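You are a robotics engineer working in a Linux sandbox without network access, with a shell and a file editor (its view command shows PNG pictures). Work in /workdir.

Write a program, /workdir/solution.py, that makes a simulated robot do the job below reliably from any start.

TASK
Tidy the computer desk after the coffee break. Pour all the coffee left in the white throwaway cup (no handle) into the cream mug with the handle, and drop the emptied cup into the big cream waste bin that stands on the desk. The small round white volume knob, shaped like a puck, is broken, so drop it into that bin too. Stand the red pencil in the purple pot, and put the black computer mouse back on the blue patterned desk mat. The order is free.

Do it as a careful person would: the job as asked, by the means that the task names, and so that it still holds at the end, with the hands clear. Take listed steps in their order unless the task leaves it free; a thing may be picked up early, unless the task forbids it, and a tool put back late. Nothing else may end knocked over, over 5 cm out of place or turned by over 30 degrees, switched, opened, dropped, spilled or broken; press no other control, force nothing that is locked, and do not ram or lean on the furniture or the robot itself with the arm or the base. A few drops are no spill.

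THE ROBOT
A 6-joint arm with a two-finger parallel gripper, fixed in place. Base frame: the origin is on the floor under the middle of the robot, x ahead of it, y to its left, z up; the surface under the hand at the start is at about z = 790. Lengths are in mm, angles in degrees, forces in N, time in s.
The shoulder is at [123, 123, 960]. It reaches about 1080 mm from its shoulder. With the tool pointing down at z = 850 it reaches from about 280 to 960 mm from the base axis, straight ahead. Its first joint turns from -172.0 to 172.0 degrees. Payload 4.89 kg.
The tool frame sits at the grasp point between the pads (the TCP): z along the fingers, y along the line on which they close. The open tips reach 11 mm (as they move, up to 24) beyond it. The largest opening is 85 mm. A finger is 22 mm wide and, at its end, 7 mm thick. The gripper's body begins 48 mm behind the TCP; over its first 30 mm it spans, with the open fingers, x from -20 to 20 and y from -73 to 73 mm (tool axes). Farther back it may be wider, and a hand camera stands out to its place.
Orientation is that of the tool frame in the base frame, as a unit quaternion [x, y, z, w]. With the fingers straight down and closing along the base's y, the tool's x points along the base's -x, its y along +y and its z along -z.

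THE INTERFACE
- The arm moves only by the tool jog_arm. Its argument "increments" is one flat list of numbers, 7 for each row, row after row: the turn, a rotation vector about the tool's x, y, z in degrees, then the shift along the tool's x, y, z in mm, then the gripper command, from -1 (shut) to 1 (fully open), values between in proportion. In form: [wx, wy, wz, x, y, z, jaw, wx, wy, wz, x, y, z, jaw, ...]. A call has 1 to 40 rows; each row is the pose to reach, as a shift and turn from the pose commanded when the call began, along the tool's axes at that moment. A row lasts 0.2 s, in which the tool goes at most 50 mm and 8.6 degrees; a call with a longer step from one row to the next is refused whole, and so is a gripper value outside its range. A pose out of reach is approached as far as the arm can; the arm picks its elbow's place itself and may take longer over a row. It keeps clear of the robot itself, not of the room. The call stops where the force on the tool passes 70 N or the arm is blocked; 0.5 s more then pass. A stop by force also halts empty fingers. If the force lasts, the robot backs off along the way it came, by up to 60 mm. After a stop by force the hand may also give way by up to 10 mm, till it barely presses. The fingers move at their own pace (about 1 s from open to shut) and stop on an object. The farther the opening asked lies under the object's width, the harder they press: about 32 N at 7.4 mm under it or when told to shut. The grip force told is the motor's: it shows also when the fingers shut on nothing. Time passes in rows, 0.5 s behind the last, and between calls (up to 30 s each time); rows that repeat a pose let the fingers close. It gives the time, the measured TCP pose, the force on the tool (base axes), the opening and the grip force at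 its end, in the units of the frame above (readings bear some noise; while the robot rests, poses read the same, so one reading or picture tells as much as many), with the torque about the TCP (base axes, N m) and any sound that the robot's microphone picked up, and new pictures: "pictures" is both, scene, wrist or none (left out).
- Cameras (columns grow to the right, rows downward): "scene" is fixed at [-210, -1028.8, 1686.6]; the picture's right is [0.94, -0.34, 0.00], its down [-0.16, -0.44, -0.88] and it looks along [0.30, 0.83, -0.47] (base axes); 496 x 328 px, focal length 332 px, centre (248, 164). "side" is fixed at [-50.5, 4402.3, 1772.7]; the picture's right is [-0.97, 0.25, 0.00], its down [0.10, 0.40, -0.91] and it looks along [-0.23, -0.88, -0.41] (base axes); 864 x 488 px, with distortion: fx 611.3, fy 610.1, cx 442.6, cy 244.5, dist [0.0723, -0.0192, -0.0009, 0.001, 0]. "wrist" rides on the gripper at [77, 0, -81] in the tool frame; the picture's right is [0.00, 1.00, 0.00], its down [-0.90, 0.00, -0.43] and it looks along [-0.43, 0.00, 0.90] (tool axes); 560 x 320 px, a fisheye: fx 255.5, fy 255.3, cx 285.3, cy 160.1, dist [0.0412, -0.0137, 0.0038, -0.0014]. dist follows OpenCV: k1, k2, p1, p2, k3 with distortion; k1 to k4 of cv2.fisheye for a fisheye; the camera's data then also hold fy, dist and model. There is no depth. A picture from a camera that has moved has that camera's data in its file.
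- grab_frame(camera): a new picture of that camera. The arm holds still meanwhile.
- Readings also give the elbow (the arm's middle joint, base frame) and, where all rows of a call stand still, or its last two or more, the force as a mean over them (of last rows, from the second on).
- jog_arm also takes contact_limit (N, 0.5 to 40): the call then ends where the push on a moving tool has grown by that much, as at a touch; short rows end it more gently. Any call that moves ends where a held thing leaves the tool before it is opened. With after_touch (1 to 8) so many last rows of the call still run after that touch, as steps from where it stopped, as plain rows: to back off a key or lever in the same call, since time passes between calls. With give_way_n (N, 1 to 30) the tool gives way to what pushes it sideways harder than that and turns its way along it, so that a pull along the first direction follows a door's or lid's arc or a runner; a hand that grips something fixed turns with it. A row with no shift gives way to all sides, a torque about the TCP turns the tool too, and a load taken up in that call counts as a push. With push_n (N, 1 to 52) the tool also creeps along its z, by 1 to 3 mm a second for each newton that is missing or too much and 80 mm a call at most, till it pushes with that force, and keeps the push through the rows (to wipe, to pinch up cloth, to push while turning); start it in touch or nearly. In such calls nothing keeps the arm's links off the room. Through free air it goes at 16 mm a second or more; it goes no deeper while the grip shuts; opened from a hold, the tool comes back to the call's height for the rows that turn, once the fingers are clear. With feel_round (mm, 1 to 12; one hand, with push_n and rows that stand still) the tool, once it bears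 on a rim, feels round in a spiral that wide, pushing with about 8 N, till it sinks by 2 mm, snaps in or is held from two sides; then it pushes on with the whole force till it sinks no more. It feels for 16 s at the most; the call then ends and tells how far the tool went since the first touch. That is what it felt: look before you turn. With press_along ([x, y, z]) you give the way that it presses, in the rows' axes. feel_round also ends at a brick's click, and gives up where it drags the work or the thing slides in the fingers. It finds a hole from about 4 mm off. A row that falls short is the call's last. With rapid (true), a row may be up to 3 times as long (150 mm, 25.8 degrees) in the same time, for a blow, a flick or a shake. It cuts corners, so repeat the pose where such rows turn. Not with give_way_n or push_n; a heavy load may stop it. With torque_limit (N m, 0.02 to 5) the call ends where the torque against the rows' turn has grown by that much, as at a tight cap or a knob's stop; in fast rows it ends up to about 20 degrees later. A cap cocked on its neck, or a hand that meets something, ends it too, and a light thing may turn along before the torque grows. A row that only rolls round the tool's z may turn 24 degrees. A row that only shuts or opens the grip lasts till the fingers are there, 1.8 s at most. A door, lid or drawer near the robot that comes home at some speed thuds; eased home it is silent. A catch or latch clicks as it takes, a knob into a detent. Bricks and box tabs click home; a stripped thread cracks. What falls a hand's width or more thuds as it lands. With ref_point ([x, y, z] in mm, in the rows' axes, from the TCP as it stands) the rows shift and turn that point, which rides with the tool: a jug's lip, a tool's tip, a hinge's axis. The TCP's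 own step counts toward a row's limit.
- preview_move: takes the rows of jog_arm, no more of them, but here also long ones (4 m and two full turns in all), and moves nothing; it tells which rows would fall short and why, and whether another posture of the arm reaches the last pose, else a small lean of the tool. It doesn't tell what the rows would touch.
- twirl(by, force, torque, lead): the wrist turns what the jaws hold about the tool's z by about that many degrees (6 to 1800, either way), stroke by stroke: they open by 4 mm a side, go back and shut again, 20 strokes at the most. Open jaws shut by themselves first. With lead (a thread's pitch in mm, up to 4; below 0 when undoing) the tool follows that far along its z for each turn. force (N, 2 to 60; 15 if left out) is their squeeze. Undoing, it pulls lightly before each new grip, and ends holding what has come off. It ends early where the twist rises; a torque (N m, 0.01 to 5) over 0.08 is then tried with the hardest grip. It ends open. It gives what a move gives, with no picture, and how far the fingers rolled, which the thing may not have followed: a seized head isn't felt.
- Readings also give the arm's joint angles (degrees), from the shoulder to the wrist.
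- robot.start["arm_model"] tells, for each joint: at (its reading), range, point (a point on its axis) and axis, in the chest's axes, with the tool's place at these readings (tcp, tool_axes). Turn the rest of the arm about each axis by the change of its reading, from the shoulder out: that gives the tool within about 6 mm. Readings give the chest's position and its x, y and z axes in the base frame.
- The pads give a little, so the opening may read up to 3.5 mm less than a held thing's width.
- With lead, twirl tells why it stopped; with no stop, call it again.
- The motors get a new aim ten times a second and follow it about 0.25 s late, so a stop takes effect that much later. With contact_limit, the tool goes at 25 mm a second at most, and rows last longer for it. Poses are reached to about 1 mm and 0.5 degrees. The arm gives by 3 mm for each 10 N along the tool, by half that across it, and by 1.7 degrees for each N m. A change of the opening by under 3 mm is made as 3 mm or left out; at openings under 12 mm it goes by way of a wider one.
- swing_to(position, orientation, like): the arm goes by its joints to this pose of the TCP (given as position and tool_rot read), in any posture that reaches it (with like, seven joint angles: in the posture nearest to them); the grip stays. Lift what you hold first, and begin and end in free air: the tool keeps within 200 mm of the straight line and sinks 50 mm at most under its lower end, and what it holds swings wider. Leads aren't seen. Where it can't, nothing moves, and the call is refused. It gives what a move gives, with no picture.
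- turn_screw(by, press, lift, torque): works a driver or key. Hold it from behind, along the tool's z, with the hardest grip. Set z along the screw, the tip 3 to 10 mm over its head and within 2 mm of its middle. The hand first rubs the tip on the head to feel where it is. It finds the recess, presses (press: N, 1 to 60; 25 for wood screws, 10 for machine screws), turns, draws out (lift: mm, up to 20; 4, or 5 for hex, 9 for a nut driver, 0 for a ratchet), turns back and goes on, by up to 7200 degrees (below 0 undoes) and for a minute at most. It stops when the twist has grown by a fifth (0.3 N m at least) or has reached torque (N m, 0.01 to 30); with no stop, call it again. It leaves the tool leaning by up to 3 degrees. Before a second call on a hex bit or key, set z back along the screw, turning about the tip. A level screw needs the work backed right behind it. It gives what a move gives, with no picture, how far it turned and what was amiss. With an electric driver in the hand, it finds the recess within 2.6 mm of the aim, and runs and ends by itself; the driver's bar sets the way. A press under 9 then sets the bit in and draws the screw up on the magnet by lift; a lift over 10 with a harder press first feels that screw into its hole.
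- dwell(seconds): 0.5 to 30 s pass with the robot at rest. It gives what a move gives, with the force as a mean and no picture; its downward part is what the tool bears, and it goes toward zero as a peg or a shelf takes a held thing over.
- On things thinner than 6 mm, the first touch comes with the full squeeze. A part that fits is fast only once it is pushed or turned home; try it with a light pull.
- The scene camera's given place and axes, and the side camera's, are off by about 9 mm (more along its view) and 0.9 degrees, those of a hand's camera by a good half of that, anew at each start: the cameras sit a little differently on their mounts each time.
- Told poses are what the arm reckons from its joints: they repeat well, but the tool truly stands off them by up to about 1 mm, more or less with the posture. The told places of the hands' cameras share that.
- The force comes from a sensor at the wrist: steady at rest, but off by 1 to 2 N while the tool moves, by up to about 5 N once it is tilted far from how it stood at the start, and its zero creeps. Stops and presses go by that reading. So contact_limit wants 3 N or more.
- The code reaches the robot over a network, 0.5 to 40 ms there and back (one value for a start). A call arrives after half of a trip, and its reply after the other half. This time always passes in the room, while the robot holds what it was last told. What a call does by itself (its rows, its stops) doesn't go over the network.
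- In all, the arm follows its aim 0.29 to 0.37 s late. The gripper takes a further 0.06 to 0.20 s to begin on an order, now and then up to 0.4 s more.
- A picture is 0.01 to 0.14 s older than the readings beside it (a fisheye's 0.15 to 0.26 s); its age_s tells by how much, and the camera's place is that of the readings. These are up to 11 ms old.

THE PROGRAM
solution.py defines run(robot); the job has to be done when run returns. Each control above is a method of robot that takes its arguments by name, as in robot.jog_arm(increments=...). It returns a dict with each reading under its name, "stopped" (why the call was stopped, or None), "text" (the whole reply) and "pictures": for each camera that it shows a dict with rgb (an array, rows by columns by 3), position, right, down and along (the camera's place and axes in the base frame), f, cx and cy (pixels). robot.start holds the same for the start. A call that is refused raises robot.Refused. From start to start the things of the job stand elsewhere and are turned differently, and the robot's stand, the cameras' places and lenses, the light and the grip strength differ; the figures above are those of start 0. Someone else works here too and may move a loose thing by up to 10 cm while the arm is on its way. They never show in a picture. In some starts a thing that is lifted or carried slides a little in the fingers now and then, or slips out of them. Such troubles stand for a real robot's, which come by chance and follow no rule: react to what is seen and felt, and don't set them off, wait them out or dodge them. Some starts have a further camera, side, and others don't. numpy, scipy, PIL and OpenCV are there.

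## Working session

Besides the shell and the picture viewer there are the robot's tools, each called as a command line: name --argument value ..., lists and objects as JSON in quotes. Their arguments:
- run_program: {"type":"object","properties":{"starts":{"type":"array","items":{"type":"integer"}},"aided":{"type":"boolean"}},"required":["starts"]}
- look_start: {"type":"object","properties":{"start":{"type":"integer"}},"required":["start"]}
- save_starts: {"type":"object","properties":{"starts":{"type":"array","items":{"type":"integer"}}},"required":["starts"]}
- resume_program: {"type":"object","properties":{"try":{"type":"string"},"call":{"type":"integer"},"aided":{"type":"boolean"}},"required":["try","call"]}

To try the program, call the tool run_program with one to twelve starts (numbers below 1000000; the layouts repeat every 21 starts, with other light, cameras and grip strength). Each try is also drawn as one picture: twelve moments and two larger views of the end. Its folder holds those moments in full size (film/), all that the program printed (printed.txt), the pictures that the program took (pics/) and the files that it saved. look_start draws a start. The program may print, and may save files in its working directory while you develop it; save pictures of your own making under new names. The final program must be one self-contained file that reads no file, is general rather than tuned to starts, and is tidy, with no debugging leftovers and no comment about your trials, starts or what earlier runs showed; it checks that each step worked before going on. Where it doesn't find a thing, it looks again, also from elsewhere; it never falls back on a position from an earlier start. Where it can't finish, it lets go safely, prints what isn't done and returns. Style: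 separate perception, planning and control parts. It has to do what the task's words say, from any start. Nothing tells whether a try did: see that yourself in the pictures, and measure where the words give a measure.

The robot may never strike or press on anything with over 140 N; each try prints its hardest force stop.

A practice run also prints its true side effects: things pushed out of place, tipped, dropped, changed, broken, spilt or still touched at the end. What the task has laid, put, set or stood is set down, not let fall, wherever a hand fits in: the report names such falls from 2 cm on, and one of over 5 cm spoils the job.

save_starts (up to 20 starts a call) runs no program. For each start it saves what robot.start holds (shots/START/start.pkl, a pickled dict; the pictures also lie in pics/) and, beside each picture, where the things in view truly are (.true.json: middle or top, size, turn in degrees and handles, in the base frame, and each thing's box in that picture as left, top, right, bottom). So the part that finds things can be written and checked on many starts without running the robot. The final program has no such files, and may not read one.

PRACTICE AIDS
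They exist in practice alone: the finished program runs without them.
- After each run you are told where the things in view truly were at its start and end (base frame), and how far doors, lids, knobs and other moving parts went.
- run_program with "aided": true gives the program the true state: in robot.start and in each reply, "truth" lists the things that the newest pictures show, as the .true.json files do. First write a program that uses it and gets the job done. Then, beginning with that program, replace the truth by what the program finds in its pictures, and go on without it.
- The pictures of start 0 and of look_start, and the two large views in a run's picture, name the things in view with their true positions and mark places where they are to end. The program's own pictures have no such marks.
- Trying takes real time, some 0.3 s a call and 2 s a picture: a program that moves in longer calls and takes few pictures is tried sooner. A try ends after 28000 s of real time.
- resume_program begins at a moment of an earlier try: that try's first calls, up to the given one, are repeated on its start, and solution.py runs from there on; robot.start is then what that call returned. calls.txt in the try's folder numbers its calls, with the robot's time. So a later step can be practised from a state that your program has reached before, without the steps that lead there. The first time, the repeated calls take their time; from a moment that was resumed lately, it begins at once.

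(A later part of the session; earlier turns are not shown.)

View /workdir/view/a.png

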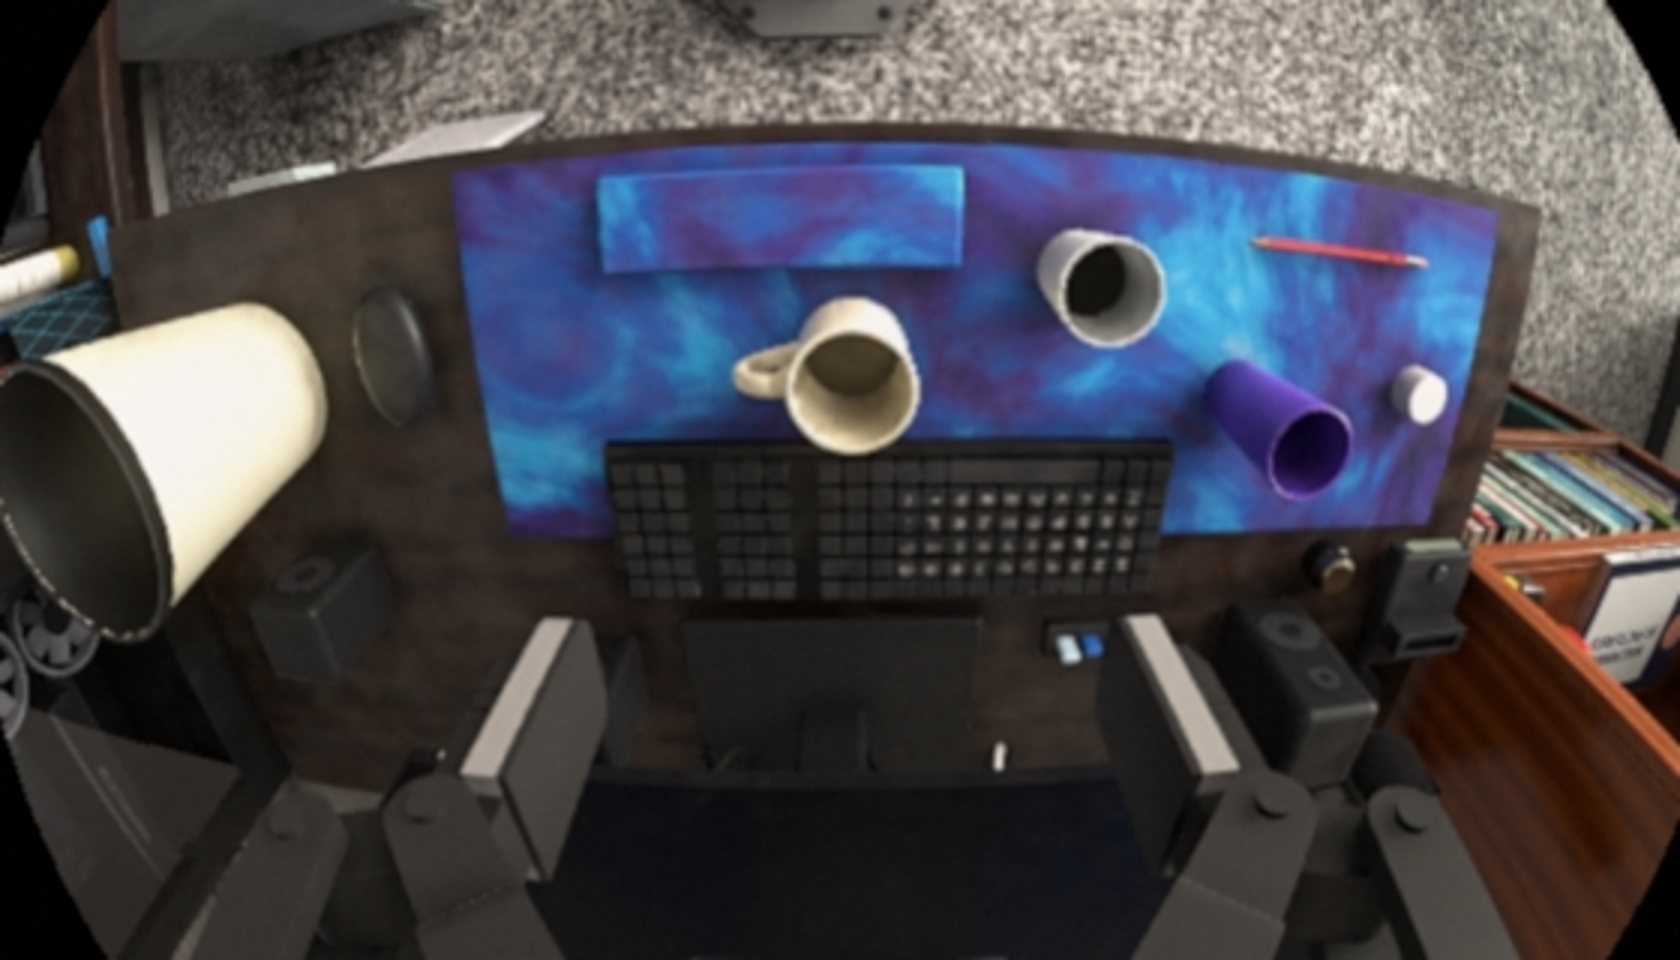

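View /workdir/view/b.png

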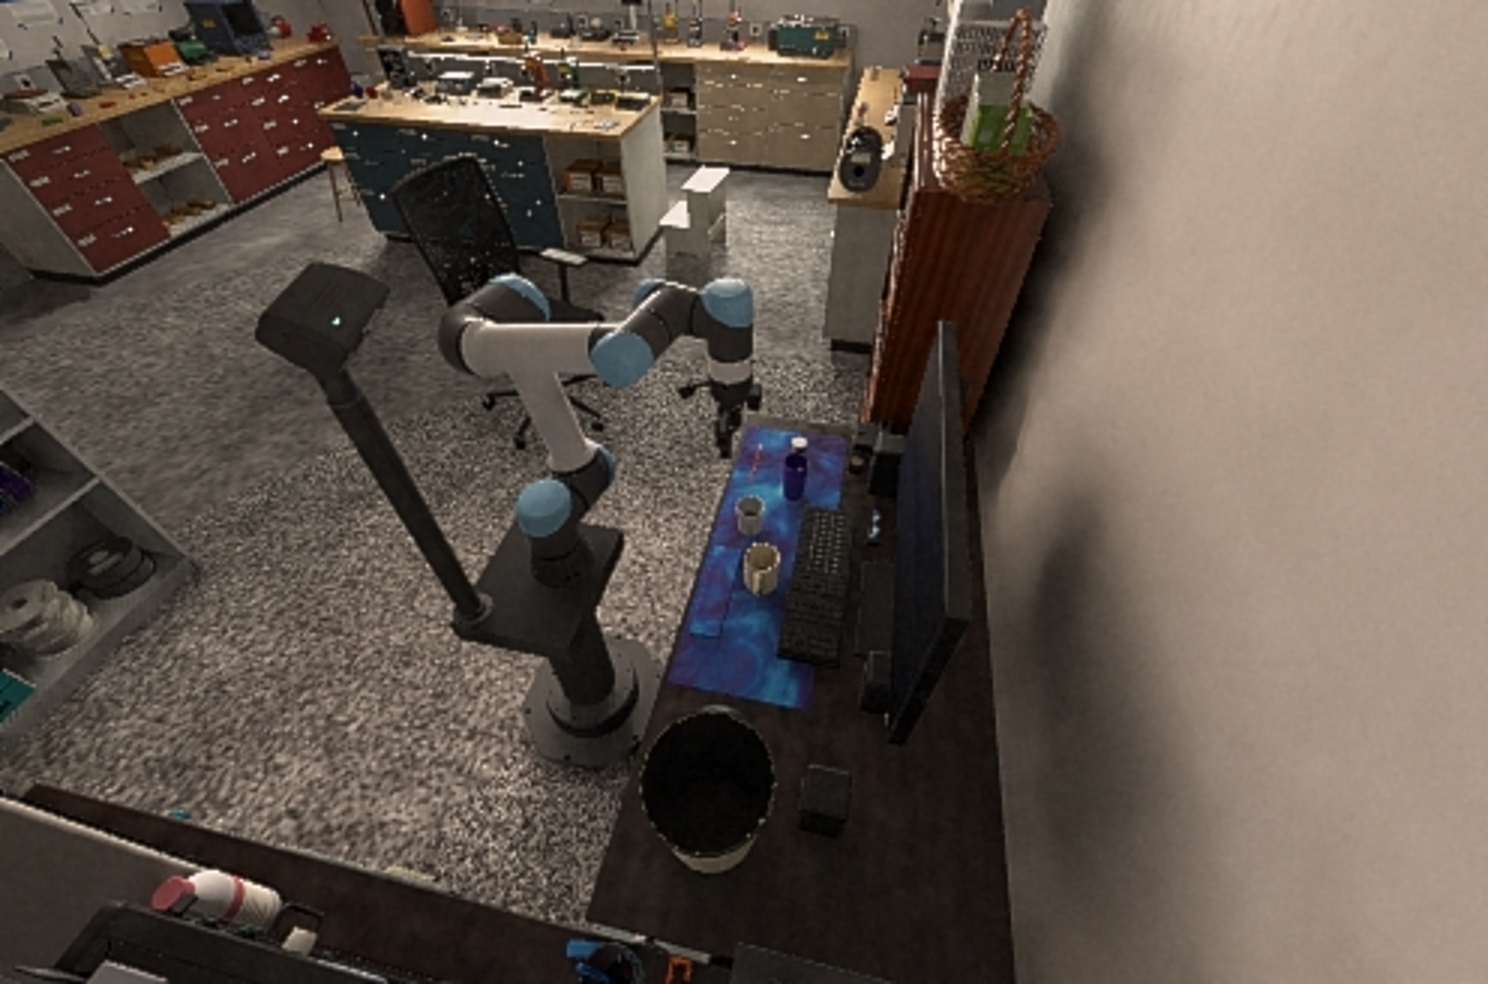

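View /workdir/view/w1.png

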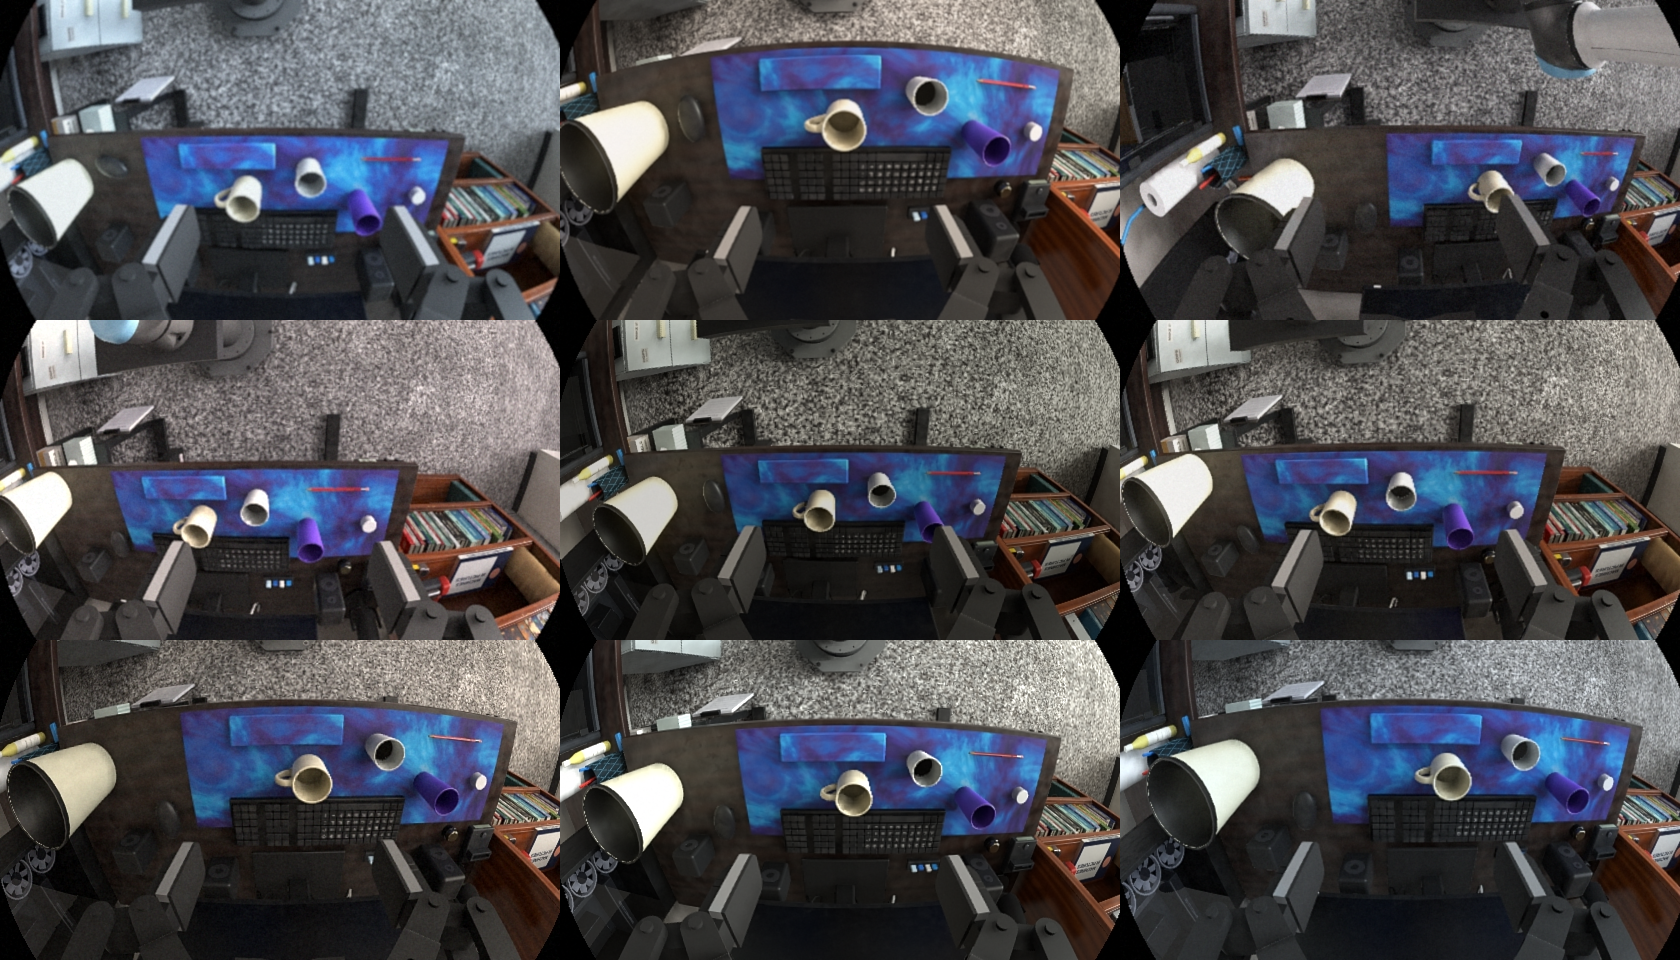

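```bash
cd /workdir; cat > dev/base0.py <<'E'
import pickle, time
import numpy as np, cv2
from scipy.spatial.transform import Rotation as Rot, Slerp

def rotm(axis, deg):
    a=np.asarray(axis,float); return Rot.from_rotvec(a/np.linalg.norm(a)*np.radians(deg)).as_matrix()
DOWN=np.diag([-1.,1.,-1.])
def tool(yaw=0,pitch=0,roll=0):
    """pitch>0: fingers lean to point along heading yaw; camera stays on the trailing side at roll 0"""
    return rotm([0,0,1],yaw)@rotm([0,1,0],-pitch)@DOWN@rotm([0,0,1],roll)
class Arm:
    def __init__(s,robot):
        s.r=robot; s.last=robot.start; s.jaw=1.0; s.log=[]
    @property
    def p(s): return np.array(s.last['position'],float)
    @property
    def R(s): return Rot.from_quat(s.last['tool_rot']).as_matrix()
    def call(s,poses,**kw):
        p0,R0=s.p,s.R; rows=[]
        for q in poses:
            j=q[2] if len(q)>2 else s.jaw
            rows+=list(np.degrees(Rot.from_matrix(R0.T@q[1]).as_rotvec()))+list(R0.T@(q[0]-p0))+[j]
        s.jaw=j
        s.last=s.r.jog_arm(increments=[float(x) for x in rows],**kw)
        s.log.append(s.last)
        if s.last['stopped']: print('STOP',s.last['stopped'])
        return s.last
    def move(s,p,R=None,step=40,turn=7,hold=1,**kw):
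        p=np.array(p,float); R=s.R if R is None else R
        p0,R0=s.p,s.R
        rv=Rot.from_matrix(R0.T@R).as_rotvec()
        n=int(max(1,np.ceil(np.linalg.norm(p-p0)/step),np.ceil(np.degrees(np.linalg.norm(rv))/turn)))
        P=[(p0+(p-p0)*k/n,R0@Rot.from_rotvec(rv*k/n).as_matrix()) for k in range(1,n+1)]+[(p,R)]*hold
        pic=kw.pop('pictures',None)
        while P:
            c,P=P[:40],P[40:]
            k=dict(kw)
            if not P and pic: k['pictures']=pic
            r=s.call(c,**k)
            if r['stopped']: break
        return r
    def grip(s,w,**kw):
        return s.call([(s.p,s.R,float(np.clip(w/85*2-1,-1,1)))],**kw)
    def show(s,tag=''):
        l=s.last; print(tag,'t',l['time_s'],'p',l['position'],'F',l['wrist_force'],'T',l['torque'],'w',l['width'],'g',l['grip_force'],'q',l['joint angles'],l['stopped'])
E
cat > dev/ex1.py <<'E'
def run(robot):
    a=Arm(robot)
    print(robot.start.keys())
    print(robot.start['truth'])
    views=[((430,-43,1250),tool(0,-10)),((450,-350,1200),tool(0,-10)),((500,-350,1200),tool(60,0)),((500,-100,1150),tool(90,0)),((500,200,1150),tool(90,0)),((500,400,1150),tool(-90,0)),((500,400,1100),tool(0,-10)),
      ((540,480,950),tool(0,-10)),((520,266,980),tool(0,-10)),((560,92,1000),tool(0,-10)),((560,-120,950),tool(0,-10)),((580,-290,960),tool(0,0)),((450,-100,1100),tool(0,0)),
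      ((400,200,1050),tool(0,40)),((400,300,1100),tool(30,45)),((400,0,1100),tool(0,45)),((400,-200,1150),tool(-30,45)),((430,-43,1250),tool(0,0))]
    for p,R in views:
        r=a.move(p,R,pictures='wrist',hold=2); a.show()
    print(r['text'])
    print({k:v for k,v in r.items() if k not in('pictures','text')})
    r=robot.grab_frame(camera='wrist'); print(r.keys(), r['text'])
    try:
        r=robot.preview_move(increments=[0,0,0,0,0,100,1, 0,80,0,-200,0,400,1]); print(r)
    except Exception as e: print(e)
    pickle.dump([robot.start]+a.log,open('log.pkl','wb'))
E
cat dev/base0.py dev/ex1.py > solution.py
```

```text
(no output)
```

run_program --starts '[0]' --aided true

```text
start 0: the program ran to its end; ended at 37 s after 20 calls; force stops 0; side effects: none; picture: runs/003_start0/film.png
truly, at the start (base frame, mm): mixing cup middle [498.0, 266.0, 833.0], turned -177.0 degrees; mug middle [569.0, 92.0, 840.0], turned -87.0 degrees; volume knob middle [559.0, 590.0, 807.0], turned -177.0 degrees; pencil middle [455.0, 484.0, 797.0], turned -87.0 degrees; printed pot top [580.0, 411.0, 797.0], turned -177.0 degrees; fan test stand middle [-909.0, 3494.0, 893.0], turned 0.0 degrees; computer mouse middle [592.0, -306.0, 808.0], turned 70.0 degrees; desk mat middle [565.0, 240.0, 791.0], turned -177.0 degrees
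truly, at the end (base frame, mm): mixing cup middle [498.0, 266.0, 833.0], turned -177.0 degrees; mug middle [569.0, 92.0, 840.0], turned -87.0 degrees; volume knob middle [559.0, 590.0, 807.0], turned -177.0 degrees; pencil middle [455.0, 484.0, 797.0], turned -87.0 degrees; printed pot top [580.0, 411.0, 797.0], turned -177.0 degrees; fan test stand middle [-909.0, 3494.0, 893.0], turned 0.0 degrees; computer mouse middle [592.0, -306.0, 808.0], turned 70.0 degrees; desk mat middle [565.0, 240.0, 791.0], turned -177.0 degrees
sition': [-0.0, -0.0, 960.2], 'chest axes': [[1.0, 0.0, 0.0], [0.0, 1.0, 0.0], [0.0, 0.0, 1.0]], 'truth': [{'name': 'mixing cup', 'centre': [498.0, 266.0, 833.0], 'size': [70.0, 70.0, 80.0], 'yaw': -177.0, 'tilt': 0, 'foot_top_z': [793.0, 873.0]}, {'name': 'mug', 'centre': [569.0, 92.0, 840.0], 'size': [116.0, 78.0, 95.0], 'yaw': -87.0, 'tilt': 0, 'foot_top_z': [793.0, 888.0], 'handles': [[572.0, 38.0, 848.0]]}, {'name': 'volume knob', 'centre': [559.0, 590.0, 807.0], 'size': [42.0, 42.0, 28.0], 'yaw': -177.0, 'tilt': 0, 'foot_top_z': [793.0, 821.0]}, {'name': 'pencil', 'centre': [455.0, 484.0, 797.0], 'size': [172.0, 8.0, 8.0], 'yaw': -87.0, 'tilt': 0, 'foot_top_z': [793.0, 801.0]}, {'name': 'printed pot', 'top': [580.0, 411.0, 797.0], 'size': [38.0, 38.0], 'yaw': -177.0}, {'name': 'fan test stand', 'centre': [-909.0, 3494.0, 893.0], 'size': [170.0, 192.0, 66.0], 'yaw': 0.0, 'tilt': 0, 'foot_top_z': [860.0, 926.0]}, {'name': 'computer mouse', 'centre': [592.0, -306.0, 808.0], 'size': [66.0, 116.0, 37.0], 'yaw': 70.0, 'tilt': 0, 'foot_top_z': [790.0, 827.0]}, {'name': 'desk mat', 'centre': [565.0, 240.0, 791.0], 'size': [300.0, 840.0, 3.0], 'yaw': -177.0, 'tilt': 0, 'foot_top_z': [790.0, 793.0]}]}
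dict_keys(['stopped', 'text', 'taken', 'truth', 'pictures']) taken
{'stopped': None, 'text': 'every row is in reach', 'every row is in reach': '', 'truth': [{'name': 'mixing cup', 'centre': [498.0, 266.0, 833.0], 'size': [70.0, 70.0, 80.0], 'yaw': -177.0, 'tilt': 0, 'foot_top_z': [793.0, 873.0]}, {'name': 'mug', 'centre': [569.0, 92.0, 840.0], 'size': [116.0, 78.0, 95.0], 'yaw': -87.0, 'tilt': 0, 'foot_top_z': [793.0, 888.0], 'handles': [[572.0, 38.0, 848.0]]}, {'name': 'volume knob', 'centre': [559.0, 590.0, 807.0], 'size': [42.0, 42.0, 28.0], 'yaw': -177.0, 'tilt': 0, 'foot_top_z': [793.0, 821.0]}, {'name': 'pencil', 'centre': [455.0, 484.0, 797.0], 'size': [172.0, 8.0, 8.0], 'yaw': -87.0, 'tilt': 0, 'foot_top_z': [793.0, 801.0]}, {'name': 'printed pot', 'top': [580.0, 411.0, 797.0], 'size': [38.0, 38.0], 'yaw': -177.0}, {'name': 'fan test stand', 'centre': [-909.0, 3494.0, 893.0], 'size': [170.0, 192.0, 66.0], 'yaw': 0.0, 'tilt': 0, 'foot_top_z': [860.0, 926.0]}, {'name': 'computer mouse', 'centre': [592.0, -306.0, 808.0], 'size': [66.0, 116.0, 37.0], 'yaw': 70.0, 'tilt': 0, 'foot_top_z': [790.0, 827.0]}, {'name': 'desk mat', 'centre': [565.0, 240.0, 791.0], 'size': [300.0, 840.0, 3.0], 'yaw': -177.0, 'tilt': 0, 'foot_top_z': [790.0, 793.0]}], 'pictures': {}}
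```

```bash
cd /workdir; ls -R runs | head -80; cut -c1-260 runs/003_start0/printed.txt | head -50; cat runs/003_start0/calls.txt | cut -c1-200 | head; ls
```

```text
runs:
003_start0

runs/003_start0:
calls.txt
film
film.png
log.pkl
pics
printed.txt
solution.py

runs/003_start0/film:
00_0s.png
01_7s.png
02_7s.png
03_12s.png
04_18s.png
05_18s.png
06_23s.png
07_23s.png
08_29s.png
09_37s.png
10_37s.png
11_37s.png

runs/003_start0/pics:
000_scene.json
000_scene.png
000_side.json
000_side.png
000_wrist.json
000_wrist.png
001_wrist.json
001_wrist.png
002_wrist.json
002_wrist.png
003_wrist.json
003_wrist.png
005_wrist.json
005_wrist.png
006_wrist.json
006_wrist.png
008_wrist.json
008_wrist.png
009_wrist.json
009_wrist.png
010_wrist.json
010_wrist.png
012_wrist.json
012_wrist.png
013_wrist.json
013_wrist.png
014_wrist.json
014_wrist.png
015_wrist.json
015_wrist.png
016_wrist.json
016_wrist.png
017_wrist.json
017_wrist.png
019_wrist.json
019_wrist.png
021_wrist.json
021_wrist.png
022_wrist.json
022_wrist.png
023_wrist.json
023_wrist.png
025_wrist.json
025_wrist.png
dict_keys(['stopped', 'text', 'time_s', 'position', 'tool_rot', 'wrist_force', 'torque', 'width', 'grip_force', 'joint angles', 'elbow', 'chest position', 'chest axes', 'truth', 'pictures', 'arm_model'])
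[{'name': 'mixing cup', 'centre': [498.0, 266.0, 833.0], 'size': [70.0, 70.0, 80.0], 'yaw': -177.0, 'tilt': 0, 'foot_top_z': [793.0, 873.0]}, {'name': 'mug', 'centre': [569.0, 92.0, 840.0], 'size': [116.0, 78.0, 95.0], 'yaw': -87.0, 'tilt': 0, 'foot_top_z': [7
 t 1.5 p [429.8, -42.6, 1250.1] F [0.6, -0.1, -0.4] T [0.01, 0.1, 0.01] w 85.3 g 0.0 q [-24.8, -10.7, 0.0, 81.8, 62.2, 94.2, -24.3] None
 t 4.2 p [450.4, -350.3, 1199.4] F [1.4, 0.6, -1.5] T [-0.08, 0.25, 0.01] w 85.3 g 0.0 q [-53.0, 7.3, 0.0, 72.9, 74.2, 97.9, -52.4] None
 t 7.1 p [500.4, -349.3, 1199.7] F [-0.1, -0.4, -0.5] T [0.05, -0.02, -0.01] w 85.3 g 0.0 q [-52.2, 7.9, 0.0, 73.1, 81.1, 90.0, -112.3] None
 t 9.6 p [499.3, -100.2, 1150.9] F [0.2, 0.2, -0.9] T [-0.03, 0.01, 0.02] w 85.3 g 0.0 q [-30.3, -8.4, 0.0, 96.6, 88.2, 89.8, -120.2] None
 t 12.3 p [498.9, 200.7, 1149.3] F [-0.1, 0.1, -1.2] T [-0.01, -0.03, 0.01] w 85.3 g 0.1 q [8.6, -3.8, 0.0, 92.8, 89.0, 90.3, -81.8] None
 t 16.2 p [499.7, 320.9, 1150.1] F [0.4, -0.2, 0.1] T [0.02, 0.04, 0.01] w 85.3 g 0.1 q [21.9, 4.8, 0.0, 83.9, 88.8, 90.2, -175.3] None
 t 17.1 p [498.9, 321.2, 1149.9] F [0.6, 0.2, 0.3] T [-0.03, 0.07, 0.0] w 85.3 g 0.1 q [22.0, 4.7, 0.0, 84.0, 88.9, 90.1, -175.2] None
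 t 18.0 p [499.1, 322.1, 1149.1] F [0.4, -0.1, 0.0] T [0.0, 0.05, 0.0] w 85.3 g 0.0 q [22.1, 4.8, 0.0, 84.1, 89.0, 90.1, -175.6] None
 t 18.9 p [498.7, 323.4, 1149.0] F [0.2, 0.4, -0.9] T [-0.05, 0.04, 0.01] w 85.3 g 0.1 q [22.2, 4.9, 0.0, 84.0, 89.0, 90.1, -175.4] None
 t 19.7 p [498.9, 323.3, 1148.9] F [0.6, 0.0, -0.8] T [0.01, 0.08, 0.01] w 85.3 g 0.1 q [22.2, 4.9, 0.0, 84.0, 89.0, 90.1, -175.4] None
 t 20.6 p [499.1, 323.3, 1147.8] F [0.5, 0.1, -0.2] T [0.0, 0.07, 0.01] w 85.3 g 0.1 q [22.5, 5.0, 0.0, 84.1, 89.2, 90.9, -175.1] None
 t 21.5 p [499.0, 323.3, 1147.9] F [0.6, 0.0, -0.3] T [0.0, 0.08, 0.0] w 85.3 g 0.0 q [22.5, 5.0, 0.0, 84.1, 89.2, 90.9, -175.1] None
 t 22.4 p [497.6, 322.8, 1147.9] F [0.5, 0.0, -0.9] T [0.0, 0.06, 0.01] w 85.3 g 0.0 q [22.5, 4.8, 0.0, 84.3, 89.2, 90.9, -175.1] None
 t 23.3 p [496.5, 323.3, 1147.1] F [0.8, 0.1, -0.2] T [-0.01, 0.13, 0.01] w 85.3 g 0.0 q [23.0, 4.8, 0.0, 84.4, 89.4, 91.5, -175.2] None
 t 29.4 p [400.0, 300.1, 1100.2] F [-1.7, -0.3, 4.4] T [-0.19, 0.18, -0.04] w 85.3 g 0.0 q [20.4, -25.3, 0.0, 136.8, 156.2, 83.2, -6.7] None
 t 32.1 p [400.4, -0.1, 1099.5] F [-1.9, -0.7, 3.0] T [0.07, 0.08, 0.1] w 85.3 g 0.0 q [-52.4, -60.6, 0.0, 143.1, 113.5, 55.9, -42.7] None
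 t 34.4 p [400.0, -199.6, 1150.9] F [-1.9, -1.3, 1.8] T [0.21, -0.08, 0.22] w 85.3 g 0.1 q [-67.3, -43.2, 0.0, 134.6, 129.9, 65.0, -28.4] None
 t 37.1 p [429.4, -42.8, 1250.7] F [0.4, 0.4, -0.9] T [-0.06, 0.06, 0.0] w 85.3 g 0.0 q [-27.7, -17.1, 0.0, 88.3, 71.3, 90.0, -27.6] None
time_s: 37.1
position: [429.4, -42.8, 1250.7]
tool_rot: [0.001, 1.0, 0.0, 0.001]
wrist_force: [0.4, 0.4, -0.9]
mean force: [0.1, 0.66, -0.56]
torque: [-0.06, 0.06, 0.0]
width: 85.3
grip_force: 0.0
joint angles: [-27.7, -17.1, 0.0, 88.3, 71.3, 90.0, -27.6]
elbow: [-47.1, 64.0, 1366.0]
joints allow a turn about the tool's z of: [200.0, -140.0]
chest position: [-0.0, -0.0, 960.2]
chest axes: [[1.0, 0.0, 0.0], [0.0, 1.0, 0.0], [0.0, 0.0, 1.0]]
{'stopped': None, 'time_s': 37.1, 'position': [429.4, -42.8, 1250.7], 'tool_rot': [0.001, 1.0, 0.0, 0.001], 'wrist_force': [0.4, 0.4, -0.9], 'mean force': [0.1, 0.66, -0.56], 'torque': [-0.06, 0.06, 0.0], 'width': 85.3, 'grip_force': 0.0, 'joint angles': [-27.
dict_keys(['stopped', 'text', 'taken', 'truth', 'pictures']) taken
{'stopped': None, 'text': 'every row is in reach', 'every row is in reach': '', 'truth': [{'name': 'mixing cup', 'centre': [498.0, 266.0, 833.0], 'size': [70.0, 70.0, 80.0], 'yaw': -177.0, 'tilt': 0, 'foot_top_z': [793.0, 873.0]}, {'name': 'mug', 'centre': [56
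1 1.5 s jog_arm
2 4.2 s jog_arm
3 7.1 s jog_arm
4 9.6 s jog_arm
5 12.3 s jog_arm
6 16.2 s jog_arm
7 17.1 s jog_arm
8 18.0 s jog_arm
9 18.9 s jog_arm
10 19.7 s jog_arm
dev
pics
runs
shots
solution.py
start0
view
```

View /workdir/runs/003_start0/film.png

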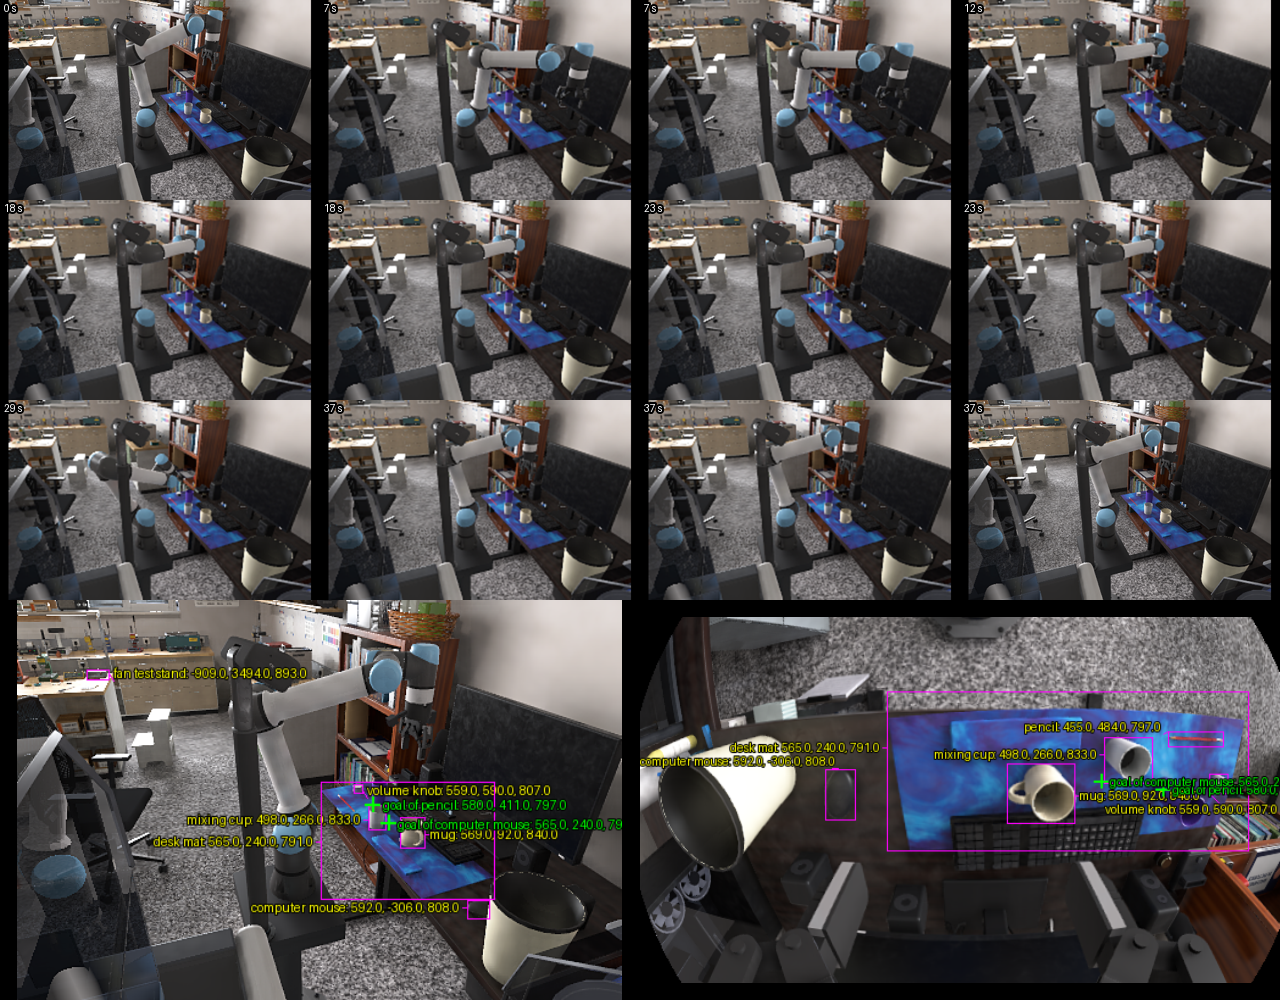

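```bash
cd /workdir; cat >> dev/base0.py <<'E'

L2,L3,D4,D5,D6=425.,392.,134.,100.,242.
BASE=np.array([60.,0,960.])
Z=np.array([0,0,1.])
def ik(p,R,flip=1):
    z=R[:,2]; w=p-D6*z-BASE; r=np.hypot(w[0],w[1])
    t1=np.arctan2(w[1],w[0])-np.arcsin(D4/r)
    u=np.array([np.cos(t1),np.sin(t1),0]); n=np.array([-u[1],u[0],0])
    t6=flip*np.arccos(np.clip(z@n,-1,1)); a=-np.cross(n,z)/np.sin(t6)
    phi=np.arctan2(-a[2],a@u); w1=w-D5*a; x,h=w1@u,w1[2]
    c=(x*x+h*h-L2**2-L3**2)/(2*L2*L3); t4=np.arccos(c)
    t2=np.arctan2(x,h)-np.arctan2(L3*np.sin(t4),L2+L3*c)
    t5=(t2+t4-phi+np.radians(76))%(2*np.pi)-np.radians(76)
    t7=np.arctan2(np.cross(-a,R[:,0])@z,-a@R[:,0])
    return np.degrees([t1,t2,t4,t5,t6,t7])
def fk(q):
    t1,t2,t4,t5,t6,t7=np.radians(q)
    u=np.array([np.cos(t1),np.sin(t1),0]); n=np.array([-u[1],u[0],0])
    phi=t2+t4-t5; a=np.cos(phi)*u-np.sin(phi)*Z; b=-np.cos(phi)*Z-np.sin(phi)*u
    z=np.sin(t6)*b+np.cos(t6)*n
    w=BASE+L2*(np.sin(t2)*u+np.cos(t2)*Z)+L3*(np.sin(t2+t4)*u+np.cos(t2+t4)*Z)+D4*n+D5*a
    x=-a*np.cos(t7)+np.cross(z,-a)*np.sin(t7)
    return w+D6*z,np.c_[x,np.cross(z,x),z]
def jmove(a,p,R,hold=2,step=40,turn=7,**kw):
    p=np.array(p,float)
    q0=ik(a.p,a.R); q1=ik(p,R)
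    n=1
    while True:
        P=[fk(q0+(q1-q0)*k/n) for k in range(n+1)]
        if all(np.linalg.norm(A[0]-B[0])<=step and np.degrees(Rot.from_matrix(A[1].T@B[1]).magnitude())<=turn for A,B in zip(P,P[1:])): break
        n+=1
    P=P[1:]+[(p,R)]*hold
    pic=kw.pop('pictures',None)
    while P:
        c,P=P[:40],P[40:]
        k=dict(kw)
        if not P and pic: k['pictures']=pic
        r=a.call(c,**k)
        if r['stopped']: break
    return r
E
cat > dev/t.py <<'E'
exec(open('dev/base0.py').read())
L=pickle.load(open('runs/003_start0/log.pkl','rb'))
for l in L[::2]:
    p=np.array(l['position']);R=Rot.from_quat(l['tool_rot']).as_matrix()
    q=ik(p,R); print(np.round(q-np.delete(l['joint angles'],2),2), np.round(fk(q)[0]-p,3), np.abs(fk(q)[1]-R).max())
E
python3 dev/t.py
cat > dev/ex1.py <<'E'
def run(robot):
    a=Arm(robot)
    views=[((430,-43,1250),tool(0,-10)),((450,-350,1200),tool(0,-10)),((500,-350,1200),tool(60,0)),((500,-100,1150),tool(90,0)),((500,200,1150),tool(90,0)),((500,400,1150),tool(-90,0)),((500,400,1100),tool(0,-10)),
      ((540,480,950),tool(0,-10)),((520,266,980),tool(0,-10)),((560,92,1000),tool(0,-10)),((560,-120,950),tool(0,-10)),((580,-290,960),tool(0,0)),((450,-100,1100),tool(0,0)),
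      ((450,300,1100),tool(30,45)),((450,450,1100),tool(45,50)),((450,100,1100),tool(0,40)),((450,-200,1150),tool(-30,40)),((430,-43,1250),tool(0,0))]
    for p,R in views:
        r=jmove(a,p,R,pictures='wrist',hold=2); a.show()
    pickle.dump([robot.start]+a.log,open('log.pkl','wb'))
E
cat dev/base0.py dev/ex1.py > solution.py
```

```text
[-0.05  0.    0.03 -0.07  0.05 -0.04] [-0.  0.  0.] 3.3306690738754696e-16
[ 0.05  0.05 -0.06 -0.07  0.05 -0.02] [ 0. -0.  0.] 3.5358543350183513e-16
[ 0.01  0.05 -0.08 -0.08 -0.05 -0.01] [-0. -0.  0.] 2.3093506273941244e-16
[0.09 0.02 0.04 0.02 0.05 0.04] [-0. -0.  0.] 2.220446049250313e-16
[-0.02  0.02 -0.01 -0.    0.04 -0.04] [-0. -0. -0.] 5.904565031356057e-16
[ 0.01 -0.01  0.04  0.02  0.04 -0.11] [ 0.  0. -0.] 2.220446049250313e-16
[ 0.04 -0.03  0.02  0.04 -0.04 -0.08] [ 0. -0.  0.] 3.152859917587847e-16
[-0.03 -0.04  0.09  0.05  0.08 -0.02] [ 0. -0.  0.] 3.2959746043559335e-16
[0.03 0.11 0.   0.14 0.04 0.05] [0. 0. 0.] 2.220446049250313e-16
[-0.07  0.03 -0.02  0.01 -0.05 -0.05] [0. 0. 0.] 3.3306690738754696e-16
```

run_program --starts '[0]' --aided true

```text
start 0: the program ran to its end; ended at 51 s after 18 calls; force stops 0; side effects: none; picture: runs/004_start0/film.png
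truly, at the start (base frame, mm): mixing cup middle [498.0, 266.0, 833.0], turned -177.0 degrees; mug middle [569.0, 92.0, 840.0], turned -87.0 degrees; volume knob middle [559.0, 590.0, 807.0], turned -177.0 degrees; pencil middle [455.0, 484.0, 797.0], turned -87.0 degrees; printed pot top [580.0, 411.0, 797.0], turned -177.0 degrees; fan test stand middle [-909.0, 3494.0, 893.0], turned 0.0 degrees; computer mouse middle [592.0, -306.0, 808.0], turned 70.0 degrees; desk mat middle [565.0, 240.0, 791.0], turned -177.0 degrees
truly, at the end (base frame, mm): mixing cup middle [498.0, 266.0, 833.0], turned -177.0 degrees; mug middle [569.0, 92.0, 840.0], turned -87.0 degrees; volume knob middle [559.0, 590.0, 807.0], turned -177.0 degrees; pencil middle [455.0, 484.0, 797.0], turned -87.0 degrees; printed pot top [580.0, 411.0, 797.0], turned -177.0 degrees; fan test stand middle [-909.0, 3494.0, 893.0], turned 0.0 degrees; computer mouse middle [592.0, -306.0, 808.0], turned 70.0 degrees; desk mat middle [565.0, 240.0, 791.0], turned -177.0 degrees
truly, parts that move: drive dock copy button slides from 0 (shut) to 4 (open) mm: -0 at the start, -0 to -0 on the way, -0 at the end
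 t 1.5 p [430.1, -42.8, 1250.2] F [0.4, 0.4, -0.2] T [-0.07, 0.07, 0.03] w 85.3 g 0.0 q [-24.8, -10.5, 0.0, 81.7, 62.1, 94.2, -24.3] None
 t 4.4 p [450.5, -350.3, 1199.8] F [1.6, 0.2, -1.5] T [-0.02, 0.27, 0.0] w 85.3 g 0.0 q [-52.9, 7.4, 0.0, 72.7, 74.0, 97.9, -52.4] None
 t 7.3 p [500.4, -349.6, 1200.3] F [0.7, -0.7, -1.3] T [0.09, 0.1, 0.0] w 85.3 g 0.0 q [-52.2, 8.1, 0.0, 72.9, 80.9, 90.2, -112.1] None
 t 9.8 p [498.8, -99.7, 1150.4] F [0.4, 0.0, -0.3] T [0.0, 0.04, 0.0] w 85.3 g 0.0 q [-30.3, -8.5, 0.0, 96.8, 88.3, 89.8, -120.7] None
 t 12.5 p [500.8, 200.1, 1148.9] F [0.7, -0.2, -0.9] T [0.03, 0.08, 0.01] w 85.3 g 0.1 q [8.4, -3.6, 0.0, 92.7, 89.1, 90.0, -81.5] None
 t 18.9 p [500.1, 399.8, 1149.2] F [0.4, 0.2, -1.1] T [-0.03, 0.06, 0.01] w 85.3 g 0.2 q [29.3, 12.0, 0.0, 75.7, 87.5, 90.2, 119.3] None
 t 22.6 p [500.4, 399.8, 1100.0] F [1.0, 0.1, -1.4] T [-0.01, 0.2, 0.01] w 85.3 g 0.0 q [27.4, 16.7, 0.0, 75.3, 83.0, 85.7, 27.2] None
 t 24.6 p [539.4, 481.0, 950.0] F [0.9, -0.1, -1.5] T [0.02, 0.16, 0.01] w 85.3 g 0.0 q [31.7, 31.8, 0.0, 75.8, 98.9, 84.5, 31.3] None
 t 26.9 p [519.8, 265.6, 980.3] F [1.7, 0.7, -1.9] T [-0.09, 0.3, 0.02] w 85.3 g 0.1 q [14.1, 11.9, 0.0, 99.0, 101.1, 87.3, 14.0] None
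 t 29.0 p [560.2, 91.9, 1000.2] F [1.2, 0.1, -1.5] T [-0.02, 0.22, 0.02] w 85.3 g 0.0 q [-4.4, 8.5, 0.0, 100.0, 98.6, 91.0, -4.2] None
 t 31.3 p [560.2, -119.9, 950.5] F [1.2, 0.4, -1.4] T [-0.05, 0.2, 0.02] w 85.3 g 0.1 q [-26.4, 11.9, 0.0, 104.1, 107.1, 94.4, -26.0] None
 t 33.4 p [580.5, -290.5, 960.4] F [0.4, 0.4, -0.5] T [-0.06, 0.06, 0.02] w 85.3 g 0.1 q [-42.2, 17.1, 0.0, 97.5, 114.4, 89.9, -42.2] None
 t 36.1 p [449.3, -99.8, 1098.5] F [0.4, 0.2, -0.1] T [-0.01, 0.05, 0.0] w 85.3 g 0.1 q [-33.8, -15.4, 0.0, 109.7, 94.5, 90.0, -33.8] None
 t 39.6 p [448.1, 300.3, 1100.1] F [-0.9, -0.6, 3.2] T [-0.09, 0.14, 0.02] w 85.3 g 0.0 q [17.1, -18.7, 0.0, 132.9, 158.3, 80.8, -9.4] None
 t 41.7 p [450.5, 450.5, 1099.2] F [-1.4, 0.0, 3.1] T [-0.24, 0.08, -0.09] w 85.3 g 0.0 q [31.9, -1.4, 0.0, 122.9, 170.5, 80.0, -8.7] None
 t 45.0 p [449.6, 99.9, 1099.2] F [-1.4, -0.6, 3.3] T [0.06, 0.12, 0.08] w 85.3 g 0.0 q [-8.8, -34.9, 0.0, 138.0, 142.9, 84.2, -6.7] None
 t 47.9 p [449.9, -200.3, 1149.4] F [-1.5, -0.9, 0.8] T [0.13, -0.13, 0.16] w 85.3 g 0.0 q [-53.8, -31.0, 0.0, 128.3, 134.8, 75.1, -18.9] None
 t 50.6 p [430.0, -43.0, 1250.5] F [0.2, 0.0, -0.7] T [-0.01, 0.02, 0.0] w 85.3 g 0.0 q [-27.8, -17.0, 0.0, 88.2, 71.3, 89.9, -27.7] None
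```

```bash
cd /workdir; cat > dev/mont.py <<'E'
import sys,glob
from PIL import Image, ImageDraw
def mont(files,out,cols=3,scale=1.0):
    ims=[Image.open(f).convert('RGB') if isinstance(f,str) else Image.fromarray(f) for f in files]
    w,h=int(max(i.width for i in ims)*scale),int(max(i.height for i in ims)*scale)
    W=Image.new('RGB',(w*cols,h*((len(ims)+cols-1)//cols)))
    for k,i in enumerate(ims):
        i=i.resize((int(i.width*scale),int(i.height*scale)),Image.BICUBIC)
        ImageDraw.Draw(i).text((2,2),files[k].split('/')[-1] if isinstance(files[k],str) else str(k),fill=(255,255,0))
        W.paste(i,((k%cols)*w,(k//cols)*h))
    W.save(out)
if __name__=='__main__':
    mont(sys.argv[4:],sys.argv[1],int(sys.argv[2]),float(sys.argv[3]))
E
f=($(ls runs/004_start0/pics/*wrist.png)); python3 dev/mont.py view/a.png 3 1 ${f[@]:1:9}; python3 dev/mont.py view/b.png 3 1 ${f[@]:10:9}
```

```text
(no output)
```

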